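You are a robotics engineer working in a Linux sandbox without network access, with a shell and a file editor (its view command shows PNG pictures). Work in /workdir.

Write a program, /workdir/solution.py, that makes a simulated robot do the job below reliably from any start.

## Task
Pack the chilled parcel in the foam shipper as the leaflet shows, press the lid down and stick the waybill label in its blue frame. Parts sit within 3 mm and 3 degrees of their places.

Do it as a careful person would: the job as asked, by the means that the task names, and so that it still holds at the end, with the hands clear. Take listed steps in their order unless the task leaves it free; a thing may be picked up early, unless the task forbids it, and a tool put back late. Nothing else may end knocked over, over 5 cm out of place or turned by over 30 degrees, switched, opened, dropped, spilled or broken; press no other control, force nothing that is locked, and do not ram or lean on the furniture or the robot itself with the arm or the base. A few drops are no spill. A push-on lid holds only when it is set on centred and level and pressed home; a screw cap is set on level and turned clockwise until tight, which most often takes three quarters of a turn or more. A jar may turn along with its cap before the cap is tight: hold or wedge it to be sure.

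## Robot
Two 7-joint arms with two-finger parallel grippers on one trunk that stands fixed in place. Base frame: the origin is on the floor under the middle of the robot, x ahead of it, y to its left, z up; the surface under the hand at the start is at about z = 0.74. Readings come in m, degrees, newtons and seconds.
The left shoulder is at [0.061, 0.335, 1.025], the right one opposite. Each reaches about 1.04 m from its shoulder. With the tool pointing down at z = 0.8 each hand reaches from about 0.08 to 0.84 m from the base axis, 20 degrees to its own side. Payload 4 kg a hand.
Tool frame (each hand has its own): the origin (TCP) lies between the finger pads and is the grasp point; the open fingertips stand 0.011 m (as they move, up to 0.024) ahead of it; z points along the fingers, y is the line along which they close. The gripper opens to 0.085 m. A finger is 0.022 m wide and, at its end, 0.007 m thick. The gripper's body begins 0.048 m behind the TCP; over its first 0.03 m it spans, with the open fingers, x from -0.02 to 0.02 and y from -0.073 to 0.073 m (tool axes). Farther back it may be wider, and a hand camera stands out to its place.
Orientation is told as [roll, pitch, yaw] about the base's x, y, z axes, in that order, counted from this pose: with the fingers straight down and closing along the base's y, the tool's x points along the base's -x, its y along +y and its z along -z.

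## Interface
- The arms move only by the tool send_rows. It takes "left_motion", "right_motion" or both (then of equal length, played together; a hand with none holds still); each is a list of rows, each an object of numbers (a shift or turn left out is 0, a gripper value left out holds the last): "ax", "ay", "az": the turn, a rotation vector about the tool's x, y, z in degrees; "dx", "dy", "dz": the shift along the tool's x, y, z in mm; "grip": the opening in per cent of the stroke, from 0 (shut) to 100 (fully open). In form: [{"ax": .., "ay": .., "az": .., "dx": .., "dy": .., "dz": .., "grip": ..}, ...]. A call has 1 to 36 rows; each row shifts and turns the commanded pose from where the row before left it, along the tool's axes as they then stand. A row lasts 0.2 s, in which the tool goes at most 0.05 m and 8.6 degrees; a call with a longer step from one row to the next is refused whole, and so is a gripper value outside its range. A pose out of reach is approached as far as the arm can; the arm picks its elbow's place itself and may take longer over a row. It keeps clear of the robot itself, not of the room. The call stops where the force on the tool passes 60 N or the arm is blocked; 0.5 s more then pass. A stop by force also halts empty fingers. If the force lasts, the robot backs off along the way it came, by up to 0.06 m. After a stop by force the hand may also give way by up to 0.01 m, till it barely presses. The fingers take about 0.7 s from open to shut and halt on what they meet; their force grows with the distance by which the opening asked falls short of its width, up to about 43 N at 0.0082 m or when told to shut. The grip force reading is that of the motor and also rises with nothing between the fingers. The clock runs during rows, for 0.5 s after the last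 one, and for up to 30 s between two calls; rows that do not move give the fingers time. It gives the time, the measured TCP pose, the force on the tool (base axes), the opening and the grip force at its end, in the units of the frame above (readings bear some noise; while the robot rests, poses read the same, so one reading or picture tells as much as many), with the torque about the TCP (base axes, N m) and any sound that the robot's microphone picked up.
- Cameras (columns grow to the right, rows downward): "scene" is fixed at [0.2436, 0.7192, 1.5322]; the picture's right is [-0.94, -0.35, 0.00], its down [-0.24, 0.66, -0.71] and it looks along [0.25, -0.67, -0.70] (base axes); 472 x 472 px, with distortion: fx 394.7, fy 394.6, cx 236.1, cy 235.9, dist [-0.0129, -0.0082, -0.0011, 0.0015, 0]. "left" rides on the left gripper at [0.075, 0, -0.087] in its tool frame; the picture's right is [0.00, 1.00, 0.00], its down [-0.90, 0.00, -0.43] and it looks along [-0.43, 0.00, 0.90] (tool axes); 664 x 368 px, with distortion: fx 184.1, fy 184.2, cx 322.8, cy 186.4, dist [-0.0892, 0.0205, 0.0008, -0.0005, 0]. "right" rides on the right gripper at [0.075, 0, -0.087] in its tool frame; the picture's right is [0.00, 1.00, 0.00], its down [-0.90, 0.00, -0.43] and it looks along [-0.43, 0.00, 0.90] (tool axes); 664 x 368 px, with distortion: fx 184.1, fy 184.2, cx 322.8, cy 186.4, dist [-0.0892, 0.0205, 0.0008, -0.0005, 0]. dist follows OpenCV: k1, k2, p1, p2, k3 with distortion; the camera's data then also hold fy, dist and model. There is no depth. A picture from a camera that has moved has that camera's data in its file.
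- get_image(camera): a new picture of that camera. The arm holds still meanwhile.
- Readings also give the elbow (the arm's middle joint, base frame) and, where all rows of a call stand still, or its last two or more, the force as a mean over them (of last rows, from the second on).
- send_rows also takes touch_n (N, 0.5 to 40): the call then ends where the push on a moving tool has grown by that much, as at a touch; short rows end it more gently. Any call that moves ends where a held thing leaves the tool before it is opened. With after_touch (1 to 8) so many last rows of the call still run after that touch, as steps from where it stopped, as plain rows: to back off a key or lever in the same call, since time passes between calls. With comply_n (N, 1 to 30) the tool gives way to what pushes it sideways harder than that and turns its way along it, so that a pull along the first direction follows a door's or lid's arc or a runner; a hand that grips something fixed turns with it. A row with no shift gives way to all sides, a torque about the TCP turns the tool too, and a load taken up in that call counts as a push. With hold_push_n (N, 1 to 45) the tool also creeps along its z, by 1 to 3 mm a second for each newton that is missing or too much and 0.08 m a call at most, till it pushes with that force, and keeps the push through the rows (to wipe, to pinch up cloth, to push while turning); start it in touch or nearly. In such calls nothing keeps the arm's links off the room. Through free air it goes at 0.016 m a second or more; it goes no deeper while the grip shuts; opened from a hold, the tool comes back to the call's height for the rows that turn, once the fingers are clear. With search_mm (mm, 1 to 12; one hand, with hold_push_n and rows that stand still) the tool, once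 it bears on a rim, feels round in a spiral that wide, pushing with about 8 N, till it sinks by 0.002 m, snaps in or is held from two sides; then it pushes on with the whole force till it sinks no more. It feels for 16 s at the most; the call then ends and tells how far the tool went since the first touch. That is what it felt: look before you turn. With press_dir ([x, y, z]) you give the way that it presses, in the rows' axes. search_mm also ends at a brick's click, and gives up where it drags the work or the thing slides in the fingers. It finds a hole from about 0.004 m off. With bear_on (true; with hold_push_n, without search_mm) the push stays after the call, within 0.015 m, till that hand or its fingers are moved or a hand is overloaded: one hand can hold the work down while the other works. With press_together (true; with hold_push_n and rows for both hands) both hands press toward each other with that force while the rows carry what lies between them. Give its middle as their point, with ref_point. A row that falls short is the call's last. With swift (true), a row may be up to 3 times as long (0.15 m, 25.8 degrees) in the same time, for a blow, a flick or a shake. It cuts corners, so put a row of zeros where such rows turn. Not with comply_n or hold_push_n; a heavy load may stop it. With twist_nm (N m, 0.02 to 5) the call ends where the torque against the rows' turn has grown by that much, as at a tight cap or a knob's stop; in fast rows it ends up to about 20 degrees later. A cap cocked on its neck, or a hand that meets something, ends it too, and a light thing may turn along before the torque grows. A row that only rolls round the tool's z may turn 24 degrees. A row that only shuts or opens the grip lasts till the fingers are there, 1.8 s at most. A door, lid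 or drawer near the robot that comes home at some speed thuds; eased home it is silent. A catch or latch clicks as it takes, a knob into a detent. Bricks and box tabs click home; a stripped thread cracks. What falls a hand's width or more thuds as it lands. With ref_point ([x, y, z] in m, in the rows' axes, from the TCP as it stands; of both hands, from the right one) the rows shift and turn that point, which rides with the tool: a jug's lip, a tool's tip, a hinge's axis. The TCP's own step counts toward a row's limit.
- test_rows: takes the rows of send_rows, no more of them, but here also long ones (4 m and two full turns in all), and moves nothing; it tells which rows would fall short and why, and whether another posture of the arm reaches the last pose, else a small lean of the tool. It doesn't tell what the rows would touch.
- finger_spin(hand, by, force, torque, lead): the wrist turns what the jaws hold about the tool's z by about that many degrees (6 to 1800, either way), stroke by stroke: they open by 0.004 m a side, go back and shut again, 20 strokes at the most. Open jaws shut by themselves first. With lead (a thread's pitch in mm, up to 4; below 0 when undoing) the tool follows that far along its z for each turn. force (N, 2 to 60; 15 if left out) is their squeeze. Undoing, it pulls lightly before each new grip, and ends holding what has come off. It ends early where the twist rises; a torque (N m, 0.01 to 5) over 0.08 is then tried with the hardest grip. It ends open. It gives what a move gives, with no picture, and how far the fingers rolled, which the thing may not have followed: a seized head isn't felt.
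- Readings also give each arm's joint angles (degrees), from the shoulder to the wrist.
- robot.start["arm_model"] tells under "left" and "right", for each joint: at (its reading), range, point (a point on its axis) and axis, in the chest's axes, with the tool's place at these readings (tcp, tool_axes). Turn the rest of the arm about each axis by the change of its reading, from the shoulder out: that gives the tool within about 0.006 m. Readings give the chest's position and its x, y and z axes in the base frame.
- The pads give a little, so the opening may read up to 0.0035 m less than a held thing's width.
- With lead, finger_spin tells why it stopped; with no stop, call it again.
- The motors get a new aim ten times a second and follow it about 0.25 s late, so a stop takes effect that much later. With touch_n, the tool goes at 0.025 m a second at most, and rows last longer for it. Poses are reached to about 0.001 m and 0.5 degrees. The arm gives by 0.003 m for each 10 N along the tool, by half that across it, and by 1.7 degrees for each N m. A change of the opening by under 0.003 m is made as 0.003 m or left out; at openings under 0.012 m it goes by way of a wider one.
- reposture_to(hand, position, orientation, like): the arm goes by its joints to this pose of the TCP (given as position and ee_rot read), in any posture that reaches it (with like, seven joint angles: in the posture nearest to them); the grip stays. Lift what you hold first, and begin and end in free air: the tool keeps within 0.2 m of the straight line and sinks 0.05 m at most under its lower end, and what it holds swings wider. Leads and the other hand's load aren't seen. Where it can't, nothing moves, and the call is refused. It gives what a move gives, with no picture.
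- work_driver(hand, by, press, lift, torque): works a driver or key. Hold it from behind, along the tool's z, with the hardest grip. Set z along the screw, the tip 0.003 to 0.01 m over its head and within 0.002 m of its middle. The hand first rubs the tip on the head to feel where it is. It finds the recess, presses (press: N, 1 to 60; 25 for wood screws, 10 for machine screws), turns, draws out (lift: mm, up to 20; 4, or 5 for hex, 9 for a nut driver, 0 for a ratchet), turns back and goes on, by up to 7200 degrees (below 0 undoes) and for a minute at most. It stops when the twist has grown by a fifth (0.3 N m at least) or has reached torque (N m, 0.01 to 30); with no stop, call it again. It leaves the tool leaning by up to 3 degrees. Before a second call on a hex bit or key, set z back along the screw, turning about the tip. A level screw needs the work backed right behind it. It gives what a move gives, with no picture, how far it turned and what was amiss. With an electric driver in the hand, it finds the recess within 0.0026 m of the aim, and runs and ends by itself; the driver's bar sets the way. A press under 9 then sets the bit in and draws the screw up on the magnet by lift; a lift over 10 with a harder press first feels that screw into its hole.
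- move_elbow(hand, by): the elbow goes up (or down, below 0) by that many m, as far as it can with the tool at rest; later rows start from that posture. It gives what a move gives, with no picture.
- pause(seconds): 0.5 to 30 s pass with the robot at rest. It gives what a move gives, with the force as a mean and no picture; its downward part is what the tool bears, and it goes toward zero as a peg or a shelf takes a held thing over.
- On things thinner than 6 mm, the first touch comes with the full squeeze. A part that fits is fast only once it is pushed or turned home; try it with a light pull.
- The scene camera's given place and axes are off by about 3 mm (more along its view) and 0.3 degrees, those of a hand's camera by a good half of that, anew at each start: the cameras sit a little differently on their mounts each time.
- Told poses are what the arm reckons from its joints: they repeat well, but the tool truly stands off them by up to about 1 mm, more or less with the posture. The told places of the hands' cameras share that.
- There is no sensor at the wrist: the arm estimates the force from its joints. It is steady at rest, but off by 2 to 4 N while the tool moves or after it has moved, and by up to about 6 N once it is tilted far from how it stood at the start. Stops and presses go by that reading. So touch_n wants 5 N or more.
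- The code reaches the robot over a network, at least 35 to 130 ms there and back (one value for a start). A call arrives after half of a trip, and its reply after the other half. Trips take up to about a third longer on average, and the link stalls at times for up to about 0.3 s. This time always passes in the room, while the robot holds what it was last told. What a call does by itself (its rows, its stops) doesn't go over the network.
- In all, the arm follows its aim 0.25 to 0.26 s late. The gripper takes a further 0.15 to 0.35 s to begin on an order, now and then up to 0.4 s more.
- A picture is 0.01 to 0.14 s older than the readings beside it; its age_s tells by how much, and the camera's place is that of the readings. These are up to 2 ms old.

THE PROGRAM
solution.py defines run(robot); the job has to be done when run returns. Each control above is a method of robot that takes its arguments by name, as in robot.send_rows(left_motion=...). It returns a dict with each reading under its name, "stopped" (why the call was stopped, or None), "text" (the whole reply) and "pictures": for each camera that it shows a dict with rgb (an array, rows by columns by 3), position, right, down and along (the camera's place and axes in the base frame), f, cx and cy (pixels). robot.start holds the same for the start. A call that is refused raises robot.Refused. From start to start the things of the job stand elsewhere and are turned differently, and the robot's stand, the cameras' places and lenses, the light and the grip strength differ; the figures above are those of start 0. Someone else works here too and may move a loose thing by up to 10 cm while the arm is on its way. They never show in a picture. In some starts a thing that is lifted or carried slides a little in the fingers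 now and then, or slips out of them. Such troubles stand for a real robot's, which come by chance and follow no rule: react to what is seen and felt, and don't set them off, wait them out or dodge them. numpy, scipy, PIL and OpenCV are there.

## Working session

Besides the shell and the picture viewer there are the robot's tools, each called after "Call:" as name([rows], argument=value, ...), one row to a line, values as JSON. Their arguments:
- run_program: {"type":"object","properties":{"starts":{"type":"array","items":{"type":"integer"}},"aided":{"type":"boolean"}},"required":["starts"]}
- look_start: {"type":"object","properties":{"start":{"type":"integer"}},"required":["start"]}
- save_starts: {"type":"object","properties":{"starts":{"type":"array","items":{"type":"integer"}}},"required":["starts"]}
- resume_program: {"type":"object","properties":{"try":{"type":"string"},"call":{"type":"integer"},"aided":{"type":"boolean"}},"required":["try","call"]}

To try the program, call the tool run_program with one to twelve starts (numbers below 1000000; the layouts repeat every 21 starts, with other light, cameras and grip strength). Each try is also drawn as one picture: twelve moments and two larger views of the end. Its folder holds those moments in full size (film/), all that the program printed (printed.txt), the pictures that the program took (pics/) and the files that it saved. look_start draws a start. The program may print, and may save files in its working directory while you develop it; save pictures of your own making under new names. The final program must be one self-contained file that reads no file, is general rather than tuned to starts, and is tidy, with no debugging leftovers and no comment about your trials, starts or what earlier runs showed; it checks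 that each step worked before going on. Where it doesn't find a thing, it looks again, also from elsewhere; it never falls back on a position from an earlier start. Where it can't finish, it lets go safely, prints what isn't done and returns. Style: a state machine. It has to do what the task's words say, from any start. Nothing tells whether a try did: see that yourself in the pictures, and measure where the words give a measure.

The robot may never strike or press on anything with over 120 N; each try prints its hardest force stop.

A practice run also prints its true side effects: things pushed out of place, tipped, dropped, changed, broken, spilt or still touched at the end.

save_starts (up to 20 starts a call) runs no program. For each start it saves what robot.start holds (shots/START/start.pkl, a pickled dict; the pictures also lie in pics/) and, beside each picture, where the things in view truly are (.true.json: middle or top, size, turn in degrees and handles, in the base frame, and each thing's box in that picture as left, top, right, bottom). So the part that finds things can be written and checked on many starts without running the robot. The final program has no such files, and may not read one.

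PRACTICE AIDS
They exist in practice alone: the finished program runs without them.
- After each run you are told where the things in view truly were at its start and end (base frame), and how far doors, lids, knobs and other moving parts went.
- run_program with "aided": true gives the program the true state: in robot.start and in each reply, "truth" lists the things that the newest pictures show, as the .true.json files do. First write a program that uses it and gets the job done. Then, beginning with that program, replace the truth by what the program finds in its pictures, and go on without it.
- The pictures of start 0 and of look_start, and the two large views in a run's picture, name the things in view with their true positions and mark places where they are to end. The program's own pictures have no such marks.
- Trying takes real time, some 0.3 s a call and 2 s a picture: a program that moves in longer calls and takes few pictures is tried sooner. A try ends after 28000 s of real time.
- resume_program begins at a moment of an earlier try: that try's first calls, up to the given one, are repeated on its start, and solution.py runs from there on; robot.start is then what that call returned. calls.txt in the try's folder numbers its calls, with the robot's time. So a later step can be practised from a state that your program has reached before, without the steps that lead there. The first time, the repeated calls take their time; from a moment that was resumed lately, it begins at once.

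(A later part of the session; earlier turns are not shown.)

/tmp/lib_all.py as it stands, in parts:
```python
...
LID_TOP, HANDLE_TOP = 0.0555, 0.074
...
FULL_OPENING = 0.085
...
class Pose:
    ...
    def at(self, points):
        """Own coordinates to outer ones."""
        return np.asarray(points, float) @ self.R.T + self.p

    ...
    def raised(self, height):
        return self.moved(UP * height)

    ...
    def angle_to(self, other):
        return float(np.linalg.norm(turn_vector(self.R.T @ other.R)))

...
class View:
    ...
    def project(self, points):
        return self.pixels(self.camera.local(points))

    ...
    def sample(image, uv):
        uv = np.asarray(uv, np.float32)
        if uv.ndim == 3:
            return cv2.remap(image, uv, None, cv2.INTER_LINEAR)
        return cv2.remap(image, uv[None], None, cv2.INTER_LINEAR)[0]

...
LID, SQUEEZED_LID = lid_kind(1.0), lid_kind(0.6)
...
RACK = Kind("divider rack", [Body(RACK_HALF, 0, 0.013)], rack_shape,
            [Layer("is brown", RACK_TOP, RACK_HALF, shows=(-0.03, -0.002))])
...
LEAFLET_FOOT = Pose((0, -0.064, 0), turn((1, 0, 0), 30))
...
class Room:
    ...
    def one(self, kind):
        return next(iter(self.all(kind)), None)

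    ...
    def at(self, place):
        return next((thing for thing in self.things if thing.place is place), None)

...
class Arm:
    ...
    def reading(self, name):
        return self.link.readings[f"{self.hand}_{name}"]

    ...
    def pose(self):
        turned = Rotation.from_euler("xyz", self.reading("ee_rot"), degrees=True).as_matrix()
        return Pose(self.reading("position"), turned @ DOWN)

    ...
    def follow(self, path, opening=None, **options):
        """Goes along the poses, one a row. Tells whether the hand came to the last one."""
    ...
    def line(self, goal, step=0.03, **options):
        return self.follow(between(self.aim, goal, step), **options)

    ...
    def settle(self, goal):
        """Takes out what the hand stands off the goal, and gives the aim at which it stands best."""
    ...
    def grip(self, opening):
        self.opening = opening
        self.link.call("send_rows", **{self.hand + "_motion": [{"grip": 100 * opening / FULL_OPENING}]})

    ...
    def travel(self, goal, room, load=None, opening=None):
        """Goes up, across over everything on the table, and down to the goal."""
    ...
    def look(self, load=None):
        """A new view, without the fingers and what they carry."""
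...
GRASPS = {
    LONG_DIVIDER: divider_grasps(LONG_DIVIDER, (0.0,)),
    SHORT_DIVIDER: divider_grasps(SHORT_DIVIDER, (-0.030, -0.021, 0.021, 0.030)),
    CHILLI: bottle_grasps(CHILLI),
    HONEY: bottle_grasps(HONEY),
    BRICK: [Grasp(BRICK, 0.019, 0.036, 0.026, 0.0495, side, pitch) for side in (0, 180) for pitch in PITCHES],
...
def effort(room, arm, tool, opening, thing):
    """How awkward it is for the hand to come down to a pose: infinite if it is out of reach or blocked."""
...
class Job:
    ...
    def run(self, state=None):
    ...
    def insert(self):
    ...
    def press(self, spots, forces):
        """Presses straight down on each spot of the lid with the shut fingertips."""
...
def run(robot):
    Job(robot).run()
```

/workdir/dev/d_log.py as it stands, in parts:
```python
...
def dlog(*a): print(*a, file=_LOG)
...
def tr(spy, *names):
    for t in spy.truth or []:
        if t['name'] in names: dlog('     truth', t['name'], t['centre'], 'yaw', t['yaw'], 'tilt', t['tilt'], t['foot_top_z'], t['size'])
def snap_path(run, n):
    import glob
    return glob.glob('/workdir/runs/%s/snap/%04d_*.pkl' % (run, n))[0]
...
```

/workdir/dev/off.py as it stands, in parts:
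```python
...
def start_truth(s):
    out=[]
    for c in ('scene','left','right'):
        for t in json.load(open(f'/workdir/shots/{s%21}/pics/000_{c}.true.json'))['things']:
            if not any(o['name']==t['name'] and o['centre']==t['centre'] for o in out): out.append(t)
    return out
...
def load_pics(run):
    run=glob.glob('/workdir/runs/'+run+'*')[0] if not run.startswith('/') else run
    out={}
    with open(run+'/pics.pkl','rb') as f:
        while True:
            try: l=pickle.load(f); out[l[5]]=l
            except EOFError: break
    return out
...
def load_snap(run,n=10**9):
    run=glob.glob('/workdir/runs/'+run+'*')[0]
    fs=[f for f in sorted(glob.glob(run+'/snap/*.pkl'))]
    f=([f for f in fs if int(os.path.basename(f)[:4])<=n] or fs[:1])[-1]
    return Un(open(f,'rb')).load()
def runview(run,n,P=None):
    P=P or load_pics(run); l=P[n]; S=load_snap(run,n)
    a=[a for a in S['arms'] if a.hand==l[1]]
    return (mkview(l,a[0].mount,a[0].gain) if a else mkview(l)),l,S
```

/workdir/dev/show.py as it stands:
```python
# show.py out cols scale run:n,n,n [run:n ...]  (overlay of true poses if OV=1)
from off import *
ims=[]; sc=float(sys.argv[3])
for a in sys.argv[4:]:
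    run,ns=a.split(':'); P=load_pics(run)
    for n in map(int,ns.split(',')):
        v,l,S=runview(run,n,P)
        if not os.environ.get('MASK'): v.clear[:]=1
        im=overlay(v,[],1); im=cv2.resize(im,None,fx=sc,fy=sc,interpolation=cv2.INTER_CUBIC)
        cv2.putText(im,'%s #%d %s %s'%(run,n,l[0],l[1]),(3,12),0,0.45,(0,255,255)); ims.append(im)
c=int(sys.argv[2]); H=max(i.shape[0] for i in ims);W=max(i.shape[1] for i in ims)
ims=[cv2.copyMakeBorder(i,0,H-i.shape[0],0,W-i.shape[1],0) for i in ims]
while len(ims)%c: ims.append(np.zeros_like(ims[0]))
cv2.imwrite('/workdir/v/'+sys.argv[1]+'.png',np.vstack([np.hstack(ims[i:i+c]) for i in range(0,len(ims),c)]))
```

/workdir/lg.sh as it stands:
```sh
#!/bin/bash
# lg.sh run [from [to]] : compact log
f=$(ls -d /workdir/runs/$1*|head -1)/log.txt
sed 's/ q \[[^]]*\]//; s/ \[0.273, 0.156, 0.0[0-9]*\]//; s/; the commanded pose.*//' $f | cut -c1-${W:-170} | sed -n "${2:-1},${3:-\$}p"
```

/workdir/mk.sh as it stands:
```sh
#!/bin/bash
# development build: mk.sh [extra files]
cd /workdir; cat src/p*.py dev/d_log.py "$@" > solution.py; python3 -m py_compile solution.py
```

```bash
cd /workdir && grep -il "click\|sound\|thud\|heard" runs/*/log.txt | head; grep -ih "click\|sound\|thud\|heard" runs/*/log.txt | sed 's/ q \[[^]]*\]//' | cut -c1-220 | head -12; for s in 27 35; do echo == $s; n=$(grep -n "== set_lid" runs/025_start$s/log.txt | tail -1 | cut -d: -f1); W=150 ./lg.sh 025_start$s $n $((n+27)) | grep -v "^=="; n=$(grep -n "== pulltest" runs/025_start$s/log.txt | cut -d: -f1); W=150 ./lg.sh 025_start$s $n; done
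```

```text
runs/009_start5/log.txt
runs/024_start3/log.txt
  #193 t388.3 send_ l n16 [0.565, 0.2672, 0.9244] F [1.9, -0.5, 0.1] w 0.0 20.0 heard: thud stopped in row 6 (left hand): the held thing left the tool; the commanded pose is now the measured one
  #333 t570.5 send_ l n13 [0.4995, 0.2504, 0.9987] F [0.9, -0.1, -1.5] w 0.0699 34.7 heard: thud
== 27
  #513 t651.6 send_ l n6 [0.6144, -0.0426, 0.954] F [-1.5, -0.8, -0.2] w 0.04 39.3 
  #514 t653.2 send_ l n5 [0.614, -0.0432, 0.9389] F [-1.5, 1.2, 1.6] w 0.04 39.1 
  #515 t654.2 send_ l n2 [0.614, -0.0433, 0.939] F [-1.5, 1.2, 1.6] w 0.04 38.9 
  #516 t655.1 send_ l n2 [0.6158, -0.0441, 0.9385] F [-1.5, -1.0, 0.5] w 0.04 39.7 
  #517 t656.1 send_ l n2 [0.6141, -0.044, 0.9383] F [-0.8, -1.0, 0.4] w 0.04 39.4 
  #518 t657.5 send_ l n4 [0.6143, -0.044, 0.9316] F [-1.3, -1.7, 0.9] w 0.04 39.1 
  #519 t658.9 send_ l n1 [0.6142, -0.0441, 0.9314] F [-1.2, -1.7, 1.3] w 0.0851 0.1 
  #520 t660.4 send_ l n5 [0.6149, -0.0437, 0.9279] F [-0.3, -1.2, 1.0] w 0.0851 0.1 
  #521 t661.2 send_ l n1 [0.6147, -0.0437, 0.9277] F [-0.3, -1.2, 0.9] w 0.0851 0.0 
  #522 t662.7 send_ l n4 [0.5953, -0.1024, 0.9499] F [-1.0, -2.1, 0.6] w 0.0851 0.2 
  #523 pic left | true-believed box [-2.2, -0.5, 0.0] yaw 0.3 tilt 0 | shipper [0.6, -2.2] 0.3
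     fit[inspect_lid] share 0.94 n264 shift [-0.1, -1.0, -0.7] turn 0.2
     fit[sight_shipper] share 0.99 n264 shift [0.0, -1.3, 0.0] turn 0.1
  #525 t666.7 send_ l n14 [0.4211, 0.4505, 1.0197] F [-0.3, -2.0, -0.2] w 0.0851 0.0 
  #527 t669.5 send_ r n10 [0.62, -0.1507, 0.9055] F [-1.9, -0.3, -0.5] w 0.0 29.9 
  #528 t671.3 send_ r n6 [0.6193, -0.1517, 0.8779] F [-0.2, 0.7, 1.6] w 0.0 29.8 
  #529 t673.9 send_ r n10 [0.6216, -0.1504, 0.8621] F [-5.8, -3.9, 34.5] w 0.0 34.8 
  #530 t675.5 send_ r n5 [0.6198, -0.1509, 0.8869] F [1.0, 0.4, -0.6] w 0.0 29.6 
  #531 t677.0 send_ r n5 [0.6227, -0.2118, 0.8754] F [-0.7, 0.1, 1.3] w 0.0 29.8 
  #532 t679.6 send_ r n10 [0.624, -0.2125, 0.8635] F [-2.2, -1.8, 16.3] w 0.0 34.5 
  #533 t681.2 send_ r n5 [0.6225, -0.212, 0.8997] F [0.3, -1.2, -1.5] w 0.0 29.5 
  #534 t683.1 send_ r n7 [0.6158, -0.0925, 0.8754] F [0.8, 0.6, 1.1] w 0.0 29.3 
  #535 t685.7 send_ r n10 [0.6172, -0.0907, 0.8631] F [-2.6, -0.1, 17.1] w 0.0 35.1 
== pulltest
  #622 t840.3 send_ r n16 [0.6197, -0.0513, 0.9126] F [-1.4, 0.8, 2.4] w 0.0851 0.2 
  #623 t842.1 send_ r n6 [0.6201, -0.0511, 0.8724] F [1.4, -0.6, 2.9] w 0.0851 0.0 
  #624 t843.9 send_ r n1 [0.6197, -0.051, 0.8738] F [-2.2, -0.7, 3.7] w 0.068 39.9 
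  #625 t844.9 send_ r n2 [0.6199, -0.0509, 0.8738] F [0.3, -0.3, 3.9] w 0.0675 40.2 
  #626 t846.9 send_ r n7 [0.6205, -0.0506, 0.9011] F [0.6, 0.6, -0.9] w 0.0701 45.1 
  #627 t848.0 send_ r n3 [0.6205, -0.0507, 0.901] F [0.6, 0.5, -0.7] w 0.0701 44.8 
  #628 pic scene | label-lid [0.9, -1.1, 19.0] yaw 0.0 tilt 0 z [0.878, 0.878] lid tilt 0
     truth foam shipper [0.624, -0.152, 0.771] yaw -87.0 tilt 0 [0.74, 0.803]
     truth foam lid [0.625, -0.153, 0.859] yaw -87.0 tilt 0 [0.821, 0.896]
  #629 pic right | label-lid [0.9, -1.1, 19.0] yaw 0.0 tilt 0 z [0.878, 0.878] lid tilt 0
     truth foam shipper [0.624, -0.152, 0.771] yaw -87.0 tilt 0 [0.74, 0.803]
     truth foam lid [0.625, -0.153, 0.859] yaw -87.0 tilt 0 [0.821, 0.896]
  #630 t850.1 send_ r n7 [0.6203, -0.0509, 0.8731] F [-0.8, 0.9, 3.0] w 0.0701 45.1 
  #631 t851.3 send_ r n1 [0.6203, -0.051, 0.873] F [-0.4, 0.4, 1.8] w 0.0851 0.1 
  #632 t852.5 send_ r n3 [0.6203, -0.0511, 0.9333] F [0.4, 0.4, 0.4] w 0.0851 0.0 
== end t852.5
== 35
  #390 t509.1 send_ l n6 [0.5039, -0.0021, 0.9398] F [0.4, 0.2, -0.3] w 0.041 30.8 
  #391 t510.7 send_ l n5 [0.5043, -0.0025, 0.9249] F [-0.5, -0.2, 2.0] w 0.041 31.2 
  #392 t511.6 send_ l n2 [0.5052, -0.0028, 0.9237] F [-0.2, -0.6, 1.4] w 0.041 31.5 
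  #393 t513.0 send_ l n4 [0.5049, -0.0037, 0.9176] F [-0.4, -0.1, 2.0] w 0.041 30.5 
  #394 t514.5 send_ l n1 [0.5046, -0.0033, 0.9178] F [0.7, -0.3, 0.9] w 0.0847 0.1 
  #395 t516.1 send_ l n5 [0.5047, -0.0033, 0.9284] F [0.2, -0.2, 0.7] w 0.0847 0.0 
  #396 t516.8 send_ l n1 [0.5045, -0.0032, 0.9282] F [0.1, -0.2, 0.8] w 0.0847 0.1 
  #397 t518.2 send_ l n4 [0.5022, -0.0727, 0.95] F [0.9, -0.2, 0.5] w 0.0847 0.0 
  #398 pic left | true-believed box [-0.2, -1.1, 0.0] yaw 0.2 tilt 0 | shipper [1.1, -0.2] 0.2
     fit[inspect_lid] share 0.96 n271 shift [0.8, -0.7, -0.9] turn 0.4
     fit[sight_shipper] share 0.94 n270 shift [1.1, -1.2, 0.0] turn 0.1
  #400 t520.1 send_ l n3 [0.5031, -0.1038, 0.9038] F [1.1, -0.6, 1.0] w 0.0 28.1 
  #401 t521.8 send_ l n6 [0.5032, -0.1039, 0.8759] F [1.2, 0.6, 1.7] w 0.0 27.5 
  #402 t524.4 send_ l n10 [0.5053, -0.1061, 0.8622] F [-4.1, 4.2, 34.0] w 0.0 24.9 
  #403 t525.9 send_ l n5 [0.5038, -0.1043, 0.8837] F [0.7, 1.2, 0.6] w 0.0 28.2 
  #404 t527.5 send_ l n5 [0.5028, -0.1656, 0.8757] F [-0.4, 0.7, 0.8] w 0.0 27.8 
  #405 t530.0 send_ l n10 [0.5038, -0.1671, 0.8635] F [-0.3, 0.7, 16.9] w 0.0 25.4 
  #406 t531.6 send_ l n5 [0.5033, -0.1652, 0.8953] F [1.5, 0.5, -0.4] w 0.0 28.2 
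  #407 t533.7 send_ l n8 [0.5053, -0.0451, 0.8753] F [1.0, 0.4, 1.2] w 0.0 28.3 
  #408 t536.3 send_ l n10 [0.5069, -0.0453, 0.8635] F [-0.4, 2.5, 17.7] w 0.0 25.2 
  #409 t537.8 send_ l n5 [0.5053, -0.0448, 0.8989] F [0.8, 1.0, -0.1] w 0.0 28.0 
  #410 t539.0 send_ l n3 [0.5047, -0.0753, 0.9497] F [1.1, 0.8, 0.1] w 0.0817 0.0 
== pulltest
  #498 t690.7 send_ l n5 [0.5085, -0.0062, 0.9124] F [0.6, 1.4, 0.5] w 0.0851 0.0 
  #499 t692.4 send_ l n6 [0.5089, -0.0058, 0.8724] F [0.4, 1.4, 0.6] w 0.0851 0.1 
  #500 t694.1 send_ l n1 [0.5086, -0.0062, 0.8733] F [-0.2, 1.2, 3.7] w 0.0688 33.3 
  #501 t695.0 send_ l n2 [0.5086, -0.0063, 0.8733] F [-0.1, 1.3, 4.3] w 0.0688 33.3 
  #502 t697.0 send_ l n7 [0.5086, -0.0058, 0.9006] F [0.5, 0.0, -9.5] w 0.0692 34.4 
  #503 t698.1 send_ l n3 [0.5092, -0.006, 0.9007] F [0.9, 1.5, -8.6] w 0.0692 34.5 
  #504 pic scene | label-lid [-2.0, -0.0, 20.0] yaw 0.0 tilt 7 z [0.858, 0.873] lid tilt 7
     truth foam shipper [0.507, -0.095, 0.787] yaw -91.0 tilt 7 [0.74, 0.834]
     truth foam lid [0.507, -0.103, 0.846] yaw -91.0 tilt 7 [0.794, 0.899]
  #505 pic left | label-lid [-2.0, -0.0, 20.0] yaw 0.0 tilt 7 z [0.858, 0.873] lid tilt 7
     truth foam shipper [0.507, -0.095, 0.787] yaw -91.0 tilt 7 [0.74, 0.834]
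     truth foam lid [0.507, -0.103, 0.846] yaw -91.0 tilt 7 [0.794, 0.899]
  #506 t700.2 send_ l n7 [0.5101, -0.0054, 0.8749] F [1.1, 3.1, -3.1] w 0.0692 34.0 
  #507 t701.8 send_ l n1 [0.5099, -0.0054, 0.8753] F [0.3, -0.4, 0.7] w 0.0847 0.0 
  #508 t702.9 send_ l n3 [0.5074, -0.0084, 0.9305] F [0.7, 0.3, 0.4] w 0.0847 0.0 
== end t702.9
```

```bash
cd /workdir && cat dev/x11.py | cut -c1-240; n=$(grep -n "== press_lid" runs/024_start3/log.txt | head -1 | cut -d: -f1); W=160 ./lg.sh 024_start3 $n | grep -v "^== *$" | awk '/F \[[^]]*, -?[0-9][0-9]\.[0-9]\]|truth|thud|==|, -[5-9]\.[0-9]\] w/' | head -60
```

```text
RESUME=(snap_path('009_start3',257),'choose')
MOST_SETBACKS=1
def STOP_AT(job,name): return name=='press_label'
def tip_lid(job,spy):
    room=job.room; lid=room.one(LID); arm=job.arms[0]
    end=lid.pose if lid.pose.R[0,0]>0 else lid.pose@Pose.flat(0,0,0,180)
    g=end@Grasp(LID,0.041,0.085,0.085,LID_TOP+0.001,0,0,-HANDLE_AT).tool
    arm.travel(g.raised(0.04),room,opening=FULL_OPENING); arm.line(g,0.01); arm.grip(0); arm.follow([arm.aim]*2); arm.line(g.raised(0.08),0.01)
    for p in (0,45,80,100,120):
        arm.line(Pose((0.5+0.002*p,0.25,1.0+0.001*p),hand_axes(0,p)),0.02); arm.follow([arm.aim]*5); arm.look(); dlog('pitch',p); tr(spy,'waybill label','foam lid')
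    spy.get_image(camera='scene')
def HOOK(job,spy):
    job.run(job.choose)
    lab=job.room.one(LABEL).pose
    job.press(lab.at([(-0.052,0,0)]),(12,))
    tip_lid(job,spy)
== press_lid #280 t480.8 
  #284 t487.2 send_ l n10 [0.484, 0.0763, 0.8617] F [-4.3, 2.9, 34.2] w 0.0 24.5 
  #287 t492.9 send_ l n10 [0.5446, 0.08, 0.8631] F [-1.0, 1.7, 18.2] w 0.0 25.5 
  #290 t499.1 send_ l n10 [0.4233, 0.0715, 0.8632] F [-1.5, 1.5, 17.3] w 0.0 24.3 
== inspect_lid #291 t500.7 
== choose #293 t501.9 
== sight_label #293 t501.9 
== pinch_label #299 t508.1 
== lay_label #307 t525.3 
== release_label #315 t538.7 
== choose #319 t543.8 
== press_label #319 t543.8 
  #325 t555.6 send_ l n10 [0.4301, 0.0727, 0.8671] F [-0.3, -0.3, 10.3] w 0.0 28.2 
  #332 t567.4 send_ l n9 [0.3805, 0.0703, 0.9522] F [-0.6, 0.1, -9.6] w 0.0692 34.7 
  #333 t570.5 send_ l n13 [0.4995, 0.2504, 0.9987] F [0.9, -0.1, -1.5] w 0.0699 34.7 heard: thud
     truth foam lid [0.585, 0.252, 0.922] yaw 0.0 tilt 21 [0.838, 1.005]
     truth waybill label [0.592, 0.252, 0.94] yaw -89.0 tilt 21 [0.916, 0.963] [0.092, 0.13, 0.0]
     truth foam lid [0.705, 0.251, 1.05] yaw 0.0 tilt 24 [0.96, 1.139]
     truth waybill label [0.697, 0.252, 1.067] yaw -90.0 tilt 24 [1.04, 1.094] [0.092, 0.13, 0.0]
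     truth foam lid [0.751, 0.252, 1.151] yaw 1.0 tilt 59 [1.015, 1.288]
     truth waybill label [0.734, 0.252, 1.161] yaw -90.0 tilt 59 [1.104, 1.217] [0.092, 0.13, 0.0]
     truth foam lid [0.761, 0.252, 1.198] yaw 1.0 tilt 79 [1.057, 1.339]
     truth waybill label [0.742, 0.252, 1.201] yaw -90.0 tilt 79 [1.137, 1.266] [0.092, 0.13, 0.0]
     truth foam lid [0.764, 0.251, 1.233] yaw 180.0 tilt 99 [1.092, 1.374]
     truth waybill label [0.745, 0.251, 1.23] yaw -90.0 tilt 99 [1.165, 1.294] [0.092, 0.13, 0.0]
== end t586.5
```

```bash
cd /workdir && cat > dev/x12.py <<'E'
RESUME=(snap_path('009_start3',257),'choose')
MOST_SETBACKS=1
def STOP_AT(job,name): return name=='press_lid'
def pull(job,spy,h=0.006):
    room=job.room; lid=room.one(LID); arm=job.arms[0]
    gs=[(effort(room,arm,lid.pose@g.tool,0.085,lid)+g.cost+arm.aim.angle_to(lid.pose@g.tool)/90,lid.pose@g.tool) for g in GRASPS[LID]]
    g=min(gs,key=lambda x:x[0])[1]
    arm.travel(g.raised(0.04),room,opening=FULL_OPENING); arm.line(g,0.01); arm.settle(g); arm.grip(0); arm.follow([arm.aim]); a=arm.aim
    arm.line(a.raised(h),0.003); arm.follow([arm.aim]*2); dlog('PULL',arm.reading('contact_force'),arm.reading('ft_torque'),arm.width)
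    arm.look(); tr(spy,'foam lid','foam shipper')
    arm.line(a,0.003); arm.grip(FULL_OPENING); arm.line(g.raised(0.04))
    return arm.width
def HOOK(job,spy):
    job.run(job.choose)
    lid=job.room.one(LID)
    for f in (10,16,22,28,34,40,45):
        job.press(lid.pose.at([(0,0,LID_TOP)]),(f,)); dlog('FORCE',f)
        pull(job,spy)
E
./mk.sh dev/x12.py
```

```text
(no output)
```

Call:
resume_program(try="009_start3", call=257, aided=true)

```text
start 3: the program ran to its end; ended at 624 s after 136 calls; force stops 0; side effects: none; picture: runs/026_start3/film.png
truly, at the start (base frame, m): foam shipper middle [0.484, 0.077, 0.771], turned 4.0 degrees; long divider middle [0.763, 0.03, 0.767], turned -90.0 degrees; short divider middle [0.725, 0.03, 0.767], turned -90.0 degrees; short divider middle [0.687, 0.03, 0.767], turned -90.0 degrees; chilli sauce bottle middle [0.618, -0.098, 0.779], turned -72.0 degrees; honey bottle middle [0.698, -0.354, 0.779], turned -131.0 degrees; chilli sauce bottle middle [0.566, -0.194, 0.779], turned -36.0 degrees; chilli sauce bottle middle [0.453, -0.356, 0.779], turned 163.0 degrees; honey bottle middle [0.716, -0.128, 0.779], turned 111.0 degrees; chilli sauce bottle middle [0.425, -0.178, 0.779], turned 45.0 degrees; ice brick middle [0.335, 0.349, 0.774], turned 142.0 degrees; ice brick middle [0.623, 0.437, 0.774], turned -33.0 degrees; ice brick middle [0.378, 0.236, 0.774], turned 121.0 degrees; ice brick middle [0.857, 0.391, 0.774], turned -126.0 degrees; foam lid middle [0.588, 0.27, 0.777], turned -2.0 degrees; waybill label middle [0.718, -0.24, 0.815], turned -90.0 degrees
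truly, at the end (base frame, m): foam shipper middle [0.496, 0.077, 0.771], turned 4.0 degrees; foam lid middle [0.496, 0.077, 0.831], turned 4.0 degrees; waybill label middle [0.718, -0.24, 0.815], turned -90.0 degrees; platen roller middle [0.495, -0.52, 0.755], turned -90.0 degrees; print head middle [0.555, -0.5, 0.765], turned -90.0 degrees; leaflet middle [0.886, 0.094, 0.873], turned -88.0 degrees; roll cover middle [0.66, -0.495, 0.785], turned -90.0 degrees; label feeder middle [0.736, -0.24, 0.777], turned -90.0 degrees; printer body middle [0.605, -0.723, 0.775], turned -90.0 degrees
```

```bash
cd /workdir && W=150 ./lg.sh 026_start3 | awk '/F \[[^]]*, -?[0-9][0-9]\.[0-9]\]|truth|thud|PULL|FORCE|heard|true-believed box/'
```

```text
  #279 pic left | true-believed box [1.4, 0.5, 0.0] yaw -0.1 tilt 0 | shipper [1.3, 0.6] -0.1
FORCE 10
  #290 t494.7 send_ l n4 [0.5829, 0.0832, 0.8748] F [0.0, 0.7, -10.4] w 0.0692 34.3 
  #291 t495.9 send_ l n3 [0.5836, 0.0831, 0.8754] F [0.2, 0.8, -10.4] w 0.0692 34.3 
PULL [0.2, 0.8, -10.4] [-0.07, -0.34, 0.0] 0.0692
     truth foam shipper [0.485, 0.077, 0.773] yaw 4.0 tilt 0 [0.74, 0.805]
     truth foam lid [0.484, 0.077, 0.832] yaw 4.0 tilt 1 [0.794, 0.871]
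  #299 t505.6 send_ l n10 [0.4829, 0.0762, 0.8651] F [0.4, 1.0, 14.7] w 0.0 24.4 
FORCE 16
PULL [0.8, 0.7, -8.6] [-0.18, -0.11, -0.11] 0.0692
     truth foam shipper [0.486, 0.077, 0.773] yaw 4.0 tilt 0 [0.74, 0.805]
     truth foam lid [0.486, 0.077, 0.832] yaw 4.0 tilt 1 [0.794, 0.871]
  #317 t527.8 send_ l n10 [0.4831, 0.0753, 0.8627] F [-0.5, 2.0, 21.3] w 0.0 25.2 
FORCE 22
PULL [0.0, 0.3, -9.7] [0.06, -0.31, -0.29] 0.0692
     truth foam shipper [0.488, 0.077, 0.773] yaw 4.0 tilt 0 [0.74, 0.805]
     truth foam lid [0.487, 0.077, 0.833] yaw 4.0 tilt 1 [0.794, 0.871]
  #333 t547.5 send_ l n10 [0.4843, 0.0751, 0.862] F [-4.0, 3.4, 27.6] w 0.0 25.3 
FORCE 28
PULL [-0.1, 0.3, -9.5] [-0.15, -0.6, -0.16] 0.0692
     truth foam shipper [0.49, 0.077, 0.773] yaw 4.0 tilt 1 [0.74, 0.806]
     truth foam lid [0.488, 0.077, 0.833] yaw 4.0 tilt 1 [0.794, 0.871]
  #349 t569.2 send_ l n10 [0.4845, 0.0752, 0.862] F [-4.1, 1.6, 33.8] w 0.0 25.5 
FORCE 34
  #357 t579.6 send_ l n3 [0.5829, 0.083, 0.8764] F [0.2, -0.2, -10.5] w 0.0692 34.6 
PULL [0.2, -0.2, -10.5] [0.13, -0.28, -0.12] 0.0692
     truth foam shipper [0.492, 0.077, 0.773] yaw 4.0 tilt 1 [0.74, 0.805]
     truth foam lid [0.49, 0.077, 0.832] yaw 4.0 tilt 1 [0.794, 0.871]
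  #365 t590.3 send_ l n10 [0.4851, 0.0747, 0.8615] F [-6.1, 3.6, 39.8] w 0.0 24.8 
FORCE 40
  #372 t599.4 send_ l n4 [0.5833, 0.0824, 0.8749] F [-0.1, -0.4, -10.2] w 0.0688 33.5 
  #373 t600.6 send_ l n3 [0.584, 0.0825, 0.8756] F [0.2, -0.4, -10.1] w 0.0692 34.3 
PULL [0.2, -0.4, -10.1] [0.15, -0.15, -0.14] 0.0692
     truth foam shipper [0.494, 0.077, 0.773] yaw 4.0 tilt 1 [0.74, 0.805]
     truth foam lid [0.493, 0.077, 0.833] yaw 4.0 tilt 1 [0.794, 0.871]
  #381 t610.0 send_ l n10 [0.4845, 0.0751, 0.8612] F [-7.7, 3.3, 44.5] w 0.0 24.7 
FORCE 45
PULL [-0.8, -0.1, -9.1] [0.05, -0.26, -0.16] 0.0692
     truth foam shipper [0.495, 0.077, 0.773] yaw 4.0 tilt 1 [0.74, 0.805]
     truth foam lid [0.494, 0.077, 0.833] yaw 4.0 tilt 1 [0.794, 0.871]
```

```bash
cd /workdir && for s in 21 30; do n=$(grep -n "== sight_label" runs/025_start$s/log.txt | head -1 | cut -d: -f1); sed 's/; the commanded pose.*//' runs/025_start$s/log.txt | sed -n "$n,$((n+22))p" | cut -c1-330; done; tail -5 runs/025_start30/printed.txt | cut -c1-400
```

```text
== sight_label #363 t527.0 
  #365 t529.5 send_ r n8 [0.6428, -0.3019, 0.8751] F [2.2, -0.2, -1.7] w 0.0852 0.1 q [6, 33, -3, 105, 42, 18, -60] 
  #366 pic right | label-lid [160.0, -230.0, -16.0] yaw 77.0 tilt 0 z [0.815, 0.816] lid tilt 0
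== pinch_label #366 t529.5 
  #368 t535.8 send_ r n23 [0.6357, -0.2992, 0.8291] F [1.6, -1.0, -3.3] w 0.0281 0.1 q [37, 49, 30, 128, -15, -39, -114] 
  #369 t537.8 send_ r n6 [0.6649, -0.3061, 0.8292] F [0.3, -0.1, -2.4] w 0.0281 0.0 q [34, 50, 30, 123, -13, -36, -113] 
  #370 t539.0 send_ r n1 [0.6659, -0.3065, 0.8365] F [-0.5, -1.4, 5.6] w 0.0036 20.6 q [34, 50, 30, 123, -14, -37, -113] 
!! setback the fingers caught the feeder
== recover #370 t539.0 
  #371 t540.8 send_ r n6 [0.6648, -0.3059, 0.9499] F [1.4, -2.2, -3.0] w 0.0003 17.3 q [42, 33, 40, 120, -14, -17, -105] 
  #372 t542.6 send_ r n1 [0.6646, -0.3064, 0.9489] F [1.6, -1.9, -2.6] w 0.0848 0.0 q [42, 33, 40, 120, -14, -18, -105] 
  #373 pic scene | label-lid [-215.0, -107.0, 38.0] yaw 77.0 tilt 58 z [0.815, 0.924] lid tilt 0
== choose #373 t542.6 
== sight_label #373 t542.6 
  #375 t547.2 send_ r n19 [0.6421, -0.3006, 0.8745] F [1.3, -0.3, -1.1] w 0.0848 0.0 q [6, 33, -4, 105, 44, 19, -62] 
  #376 pic right | label-lid [-235.1, -100.2, 29.0] yaw -75.0 tilt 46 z [0.815, 0.906] lid tilt 0
!! setback the label isn't on its feeder
== recover #376 t547.2 
  #377 t548.9 send_ r n4 [0.6428, -0.301, 0.9495] F [1.7, -1.1, -2.2] w 0.0848 0.1 q [-1, 27, -13, 100, 36, 31, -51] 
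  #378 t549.7 send_ r n1 [0.6427, -0.3009, 0.9491] F [1.7, -1.1, -2.2] w 0.0848 0.1 q [-1, 27, -13, 100, 36, 31, -51] 
  #379 pic scene | label-lid [-243.6, -41.3, -91.0] yaw -86.0 tilt 0 z [0.74, 0.741] lid tilt 0
== choose #379 t549.7 
== survey #379 t549.7 
== sight_label #316 t467.9 
  #318 t471.1 send_ l n12 [0.4189, 0.4493, 1.0207] F [-1.4, -0.1, -0.6] w 0.0853 0.1 q [-4, 11, 18, 99, -4, 70, 23] 
  #320 t473.6 send_ r n9 [0.6424, -0.2931, 0.8745] F [0.3, 1.0, -2.8] w 0.085 0.2 q [2, 32, -3, 107, 16, 12, -17] 
  #321 pic right | label-lid [333.0, -290.0, -16.0] yaw -3.0 tilt 0 z [0.815, 0.816] lid tilt 0
== pinch_label #321 t473.6 
  #323 t480.2 send_ r n25 [0.6301, -0.2937, 0.8207] F [-0.3, 4.3, -2.0] w 0.0277 0.3 q [-25, 78, -39, 134, 3, -97, -49] 
  #324 t482.2 send_ r n6 [0.6606, -0.2939, 0.8224] F [-0.2, 3.5, -3.4] w 0.0277 0.1 q [-25, 77, -40, 129, 2, -90, -49] 
  #325 t483.6 send_ r n1 [0.6613, -0.294, 0.8272] F [-1.3, 3.3, 3.7] w 0.0007 19.8 q [-25, 77, -40, 129, 3, -91, -49] 
  #326 t485.7 send_ r n8 [0.6607, -0.2935, 0.8514] F [-1.1, 4.0, -3.8] w 0.0004 20.0 q [-26, 72, -42, 130, -1, -88, -49] 
  #327 t488.5 send_ r n11 [0.6306, -0.2938, 0.9906] F [-1.1, 4.3, -3.3] w 0.0004 20.2 q [-33, 48, -56, 138, -19, -75, -49] 
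== lay_label #327 t488.5 
  #329 t495.0 send_ r n29 [0.3808, -0.0029, 1.0276] F [-0.1, 1.0, 0.9] w 0.0004 20.0 q [10, 64, -84, 54, 32, 115, 18] 
  #330 test left hand would fall short: row 13 (row 13: the arm would meet the other arm; short by 0.023 m and 3.0 degrees; no clear posture reaches the last pose from here; it does with the tool turned by [-6.0, -11.0, -9.0] degrees about th
  #331 t496.3 send_ l n3 [0.4189, 0.4491, 1.0708] F [0.5, -1.2, 0.0] w 0.0853 0.0 q [-3, 9, 18, 92, -3, 79, 22] 
!! setback reposture_to was refused: it found no way there; nothing moved
== recover #331 t496.3 
  #332 t497.4 send_ r n2 [0.3811, -0.0032, 1.0474] F [0.8, 0.3, 0.4] w 0.0004 18.4 q [12, 61, -81, 51, 29, 116, 20] 
  #333 t499.3 send_ r n1 [0.3811, -0.0032, 1.0473] F [0.9, 0.2, 0.4] w 0.0853 0.1 q [12, 61, -81, 51, 29, 116, 20] 
  #334 pic scene | label-lid [-7.9, 2.6, 133.8] yaw 4.0 tilt 85 z [0.9, 1.031] lid tilt 0
== choose #334 t499.3 
== sight_label #334 t499.3 
  #336 t500.7 send_ l n3 [0.4191, 0.4494, 1.0206] F [-1.4, 0.9, 1.3] w 0.0853 0.2 q [-4, 11, 18, 99, -4, 70, 22] 
  #338 t505.5 send_ r n21 [0.6411, -0.2936, 0.8743] F [1.0, 2.4, -2.1] w 0.0853 0.1 q [-19, 37, -34, 106, 67, 23, -62] 
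lay_label: reposture_to was refused: it found no way there; nothing moved
sight_label: the label isn't on its feeder
sight_label: the label isn't on its feeder
sight_label: the label isn't on its feeder
gave up
```

```bash
cd /workdir && n=$(grep -n "setback" runs/025_start39/log.txt | head -1 | cut -d: -f1); W=150 ./lg.sh 025_start39 $((n-4)) $((n+32)) | grep -v truth; cd dev; cat > /tmp/a.py <<'E'
import sys; sys.path.insert(0,'/workdir/dev')
from off import *
run='025_start39'; S=load_snap(run); room=S['room']; arms=S['arms']
for t in room.things:
    if not t.place: print(t.kind.name,t.pose.p,round(t.pose.yaw,1))
P=load_pics(run); last=None
for n,l in P.items():
    for t in l[4] or []:
        if t['name'].startswith('chil') and t['centre'][0]>0.75 and t['centre']!=last: print(n,l[0],l[1],t['centre'],l[3]['right_position']); last=t['centre']
E
python3 /tmp/a.py
```

```text
shipper [ 0.4769 -0.038   0.74  ] 9.1
divider rack [ 0.7353 -0.0691  0.74  ] 90.1
long divider [ 0.7619 -0.0691  0.745 ] 89.5
short divider [ 0.7299 -0.0692  0.745 ] 90.0
lid [0.5293 0.1752 0.74  ] 171.8
waybill label [ 0.7558 -0.3306  0.8155] 12.7
chilli sauce bottle [ 0.8157 -0.5383  0.74  ] 6.4
ice brick [0.6773 0.37   0.74  ] 62.7
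ice brick [0.4084 0.35   0.74  ] 83.0
ice brick [0.6163 0.3263 0.74  ] 55.3
ice brick [0.7379 0.2841 0.74  ] 128.5
5 survey right [0.796, -0.45, 0.779] [0.5596, -0.4205, 1.0287]
183 approach right [0.817, -0.538, 0.779] [0.7947, -0.4514, 0.8614]sed: invalid option -- '4'
Usage: sed [OPTION]... {script-only-if-no-other-script} [input-file]...

  -n, --quiet, --silent
                 suppress automatic printing of pattern space
      --debug
                 annotate program execution
  -e script, --expression=script
                 add the script to the commands to be executed
  -f script-file, --file=script-file
                 add the contents of script-file to the commands to be executed
  --follow-symlinks
                 follow symlinks when processing in place
  -i[SUFFIX], --in-place[=SUFFIX]
                 edit files in place (makes backup if SUFFIX supplied)
  -l N, --line-length=N
                 specify the desired line-wrap length for the 'l' command
  --posix
                 disable all GNU extensions.
  -E, -r, --regexp-extended
                 use extended regular expressions in the script
                 (for portability use POSIX -E).
  -s, --separate
                 consider files as separate rather than as a single,
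                 continuous long stream.
      --sandbox
                 operate in sandbox mode (disable e/r/w commands).
  -u, --unbuffered
                 load minimal amounts of data from the input files and flush
                 the output buffers more often
  -z, --null-data
                 separate lines by NUL characters
      --help     display this help and exit
      --version  output version information and exit

If no -e, --expression, -f, or --file option is given, then the first
non-option argument is taken as the sed script to interpret.  All
remaining arguments are names of input files; if no input files are
specified, then the standard input is read.

GNU sed home page: <https://www.gnu.org/software/sed/>.
General help using GNU software: <https://www.gnu.org/gethelp/>.
```

```bash
cd /workdir/dev; cat > /tmp/a.py <<'E'
import sys; sys.path.insert(0,'/workdir/dev')
from off import *
own={'foam shipper','foam lid','waybill label','chilli sauce bottle','honey bottle','ice brick','long divider','short divider'}
D={}
for d in glob.glob('/workdir/runs/025*'):
    s=int(d.split('start')[1]); P=load_pics(d); ry=[t for t in start_truth(s) if t['name']=='long divider'][0]['centre']
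    for n,l in P.items():
        for t in l[4] or []:
            if t['name'] not in own: D.setdefault(t['name'],{})[(round(t['centre'][0]-ry[0]+0.026,2),round(t['centre'][1]-ry[1],2),tuple(t['size']),t['yaw'],t['foot_top_z'][1])]=s
for k,v in D.items():
    if 'feeder' not in k: print(k,list(v.items())[:4])
E
python3 /tmp/a.py | cut -c1-330; python3 show.py a 2 1 025_start39:5,183 025_start21:25,28
```

```text
print head [((-0.18, -0.53, (0.142, 0.02, 0.042), -90.0, 0.786), 35)]
platen roller [((-0.24, -0.55, (0.102, 0.016, 0.016), -90.0, 0.764), 35)]
shelf divider [((-0.15, 0.61, (0.003, 0.1, 0.046), -90.0, 0.791), 40), ((-0.15, 0.65, (0.003, 0.1, 0.046), -90.0, 0.791), 40), ((-0.15, 0.69, (0.003, 0.1, 0.046), -90.0, 0.791), 27), ((-0.15, 0.73, (0.003, 0.1, 0.046), -90.0, 0.791), 27)]
code plate [((-0.26, 0.64, (0.064, 0.004, 0.036), -90.0, 0.781), 22), ((-0.26, 0.74, (0.064, 0.004, 0.036), -90.0, 0.781), 27)]
post cap [((-0.38, 0.61, (0.023, 0.023, 0.015), -90.0, 0.755), 40), ((-0.38, 0.67, (0.023, 0.023, 0.015), -90.0, 0.755), 27), ((-0.38, 0.72, (0.023, 0.023, 0.015), -90.0, 0.755), 27)]
leaflet [((0.15, 0.11, (0.42, 0.193, 0.265), -91.0, 1.005), 39), ((0.15, 0.05, (0.42, 0.193, 0.265), -90.0, 1.005), 21), ((0.14, 0.04, (0.42, 0.193, 0.265), -89.0, 1.005), 30), ((0.14, 0.03, (0.42, 0.193, 0.265), -89.0, 1.005), 37)]
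roll cover [((-0.08, -0.52, (0.148, 0.096, 0.09), -90.0, 0.83), 21), ((-0.08, -0.53, (0.148, 0.096, 0.09), -90.0, 0.83), 35)]
printer body [((-0.13, -0.75, (0.21, 0.204, 0.07), -90.0, 0.81), 33)]
```

View /workdir/v/a.png

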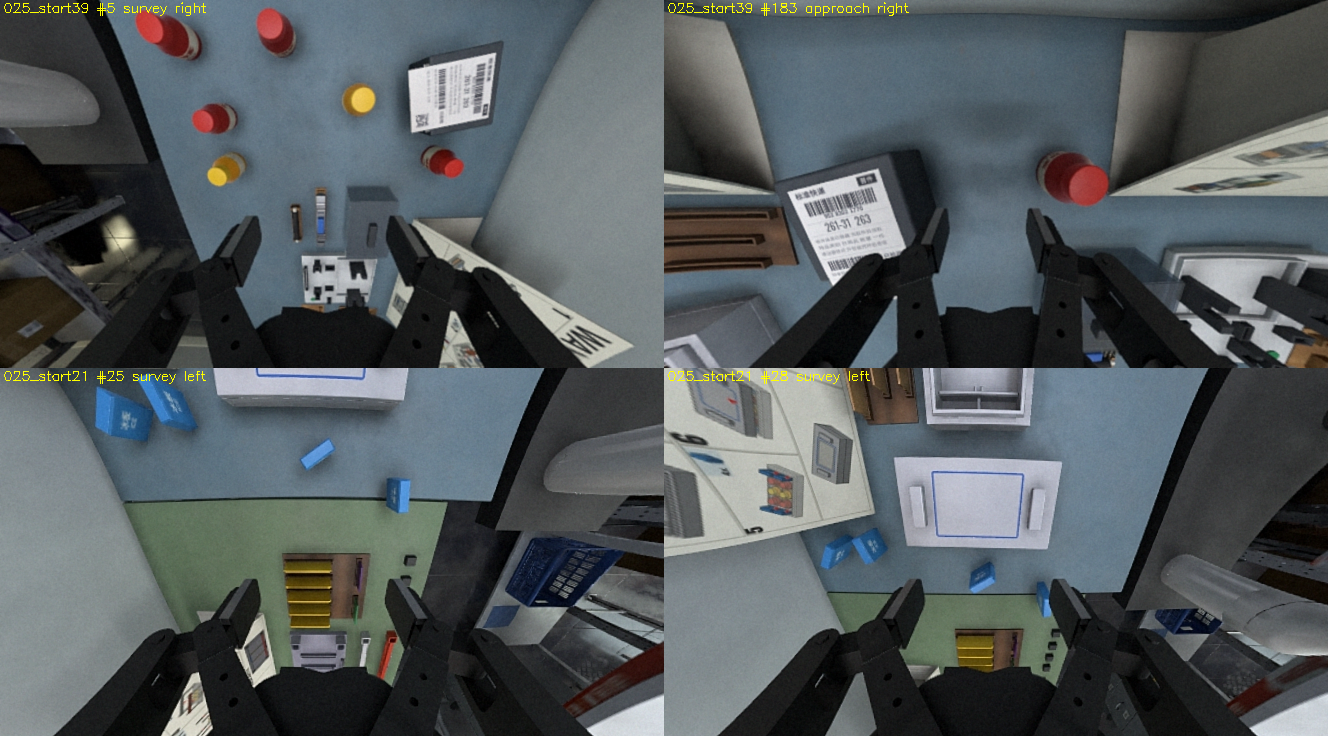

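```bash
cd /workdir/dev; cat > /tmp/a.py <<'E'
import sys; sys.path.insert(0,'/workdir/dev')
from off import *
D={}
for d in glob.glob('/workdir/runs/025*')+glob.glob('/workdir/runs/009*'):
    s=int(d.split('start')[1]); P=load_pics(d); ry=[t for t in start_truth(s) if t['name']=='long divider'][0]['centre']
    for n,l in P.items():
        for t in l[4] or []:
            if t['name']=='leaflet': D.setdefault(s%21,set()).add((round(t['centre'][0]-ry[0]+0.026,3),round(t['centre'][1]-ry[1],3),t['yaw']))
for s in range(20):
    ry=[t for t in start_truth(s) if t['name']=='long divider'][0]['centre']
    for t in start_truth(s):
        if t['name']=='leaflet': D.setdefault(s%21,set()).add((round(t['centre'][0]-ry[0]+0.026,3),round(t['centre'][1]-ry[1],3),t['yaw']))
    far=[(t['name'][:3],round(t['centre'][0]-ry[0]+0.026,2),round(t['centre'][1]-ry[1],2)) for t in start_truth(s) if t['centre'][0]-ry[0]+0.026>0.0 and 'divider' not in t['name'] and t['name']!='leaflet']
    print(s,ry[:2],D.get(s),far)
# rectified views of the easel plane
ims=[]
for s in (39,21,30,27,33,22):
    run='025_start%d'%s; P=load_pics(run); S=load_snap(run,45); rack=S['room'].one(RACK).pose; foot=rack@LEAFLET_FOOT
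    xs,zs=np.meshgrid(np.arange(1.0,-1.0,-0.002),np.arange(0.30,0,-0.002)); pts=foot.at(np.stack([xs,0*xs,zs],-1))
    tot=np.zeros(xs.shape+(3,)); W=np.zeros(xs.shape)+1e-6
    for n in [n for n in P if P[n][0]=='survey'][:12]:
        v=runview(run,n,P)[0]; uv=v.project(pts); w=v.sample(v.clear,uv)/np.linalg.norm(pts-v.camera.p,axis=-1)**4
        tot+=w[...,None]*v.sample(v.rgb,uv); W+=w
    im=np.clip(tot/W[...,None],0,255).astype(np.uint8)[...,::-1].copy()
    for k in range(0,1000,50): cv2.line(im,(k,140),(k,150),(0,0,255)); cv2.putText(im,'%.1f'%(1-k*0.002),(k,138),0,0.3,(0,0,255))
    ims.append(im)
cv2.imwrite('/workdir/v/a.png',np.vstack(ims))
E
python3 /tmp/a.py | cut -c1-230
```

```text
0 [0.763, -0.07] {(0.152, 0.05, -90.0)} [('ice', 0.06, 0.32), ('ice', 0.14, 0.33)]
1 [0.763, 0.03] None [('chi', 0.03, -0.4), ('ice', 0.14, 0.36)]
2 [0.763, 0.03] None [('ice', 0.09, 0.34), ('way', 0.0, -0.26)]
3 [0.763, 0.03] {(0.149, 0.064, -88.0)} [('ice', 0.12, 0.36)]
4 [0.763, 0.03] None [('chi', 0.03, -0.4)]
5 [0.763, -0.02] None [('ice', 0.06, 0.4)]
6 [0.813, -0.12] {(0.143, 0.072, -91.0)} [('hon', 0.04, -0.37), ('ice', 0.08, 0.36)]
7 [0.763, -0.12] None [('ice', 0.06, 0.33), ('way', 0.04, -0.27)]
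8 [0.763, -0.17] None []
9 [0.763, -0.02] {(0.145, 0.039, -89.0)} [('ice', 0.11, 0.36)]
10 [0.763, -0.07] None [('ice', 0.15, 0.34), ('way', 0.0, -0.24)]
11 [0.763, -0.07] None [('way', 0.03, -0.3)]
12 [0.763, 0.03] {(0.152, 0.019, -91.0)} [('foa', 0.05, 0.45), ('way', 0.05, -0.28)]
13 [0.763, -0.07] None [('ice', 0.02, 0.38), ('ice', 0.13, 0.32)]
14 [0.813, -0.12] {(0.155, 0.145, -89.0)} [('chi', 0.04, -0.41)]
15 [0.763, 0.03] None [('way', 0.04, -0.29)]
16 [0.763, -0.12] {(0.144, 0.034, -89.0)} []
17 [0.763, 0.03] None [('chi', 0.08, -0.39), ('ice', 0.08, 0.3)]
18 [0.763, -0.07] {(0.151, 0.111, -91.0)} [('chi', 0.06, -0.38), ('way', 0.02, -0.26)]
19 [0.813, -0.02] {(0.145, -0.012, -91.0)} []
```

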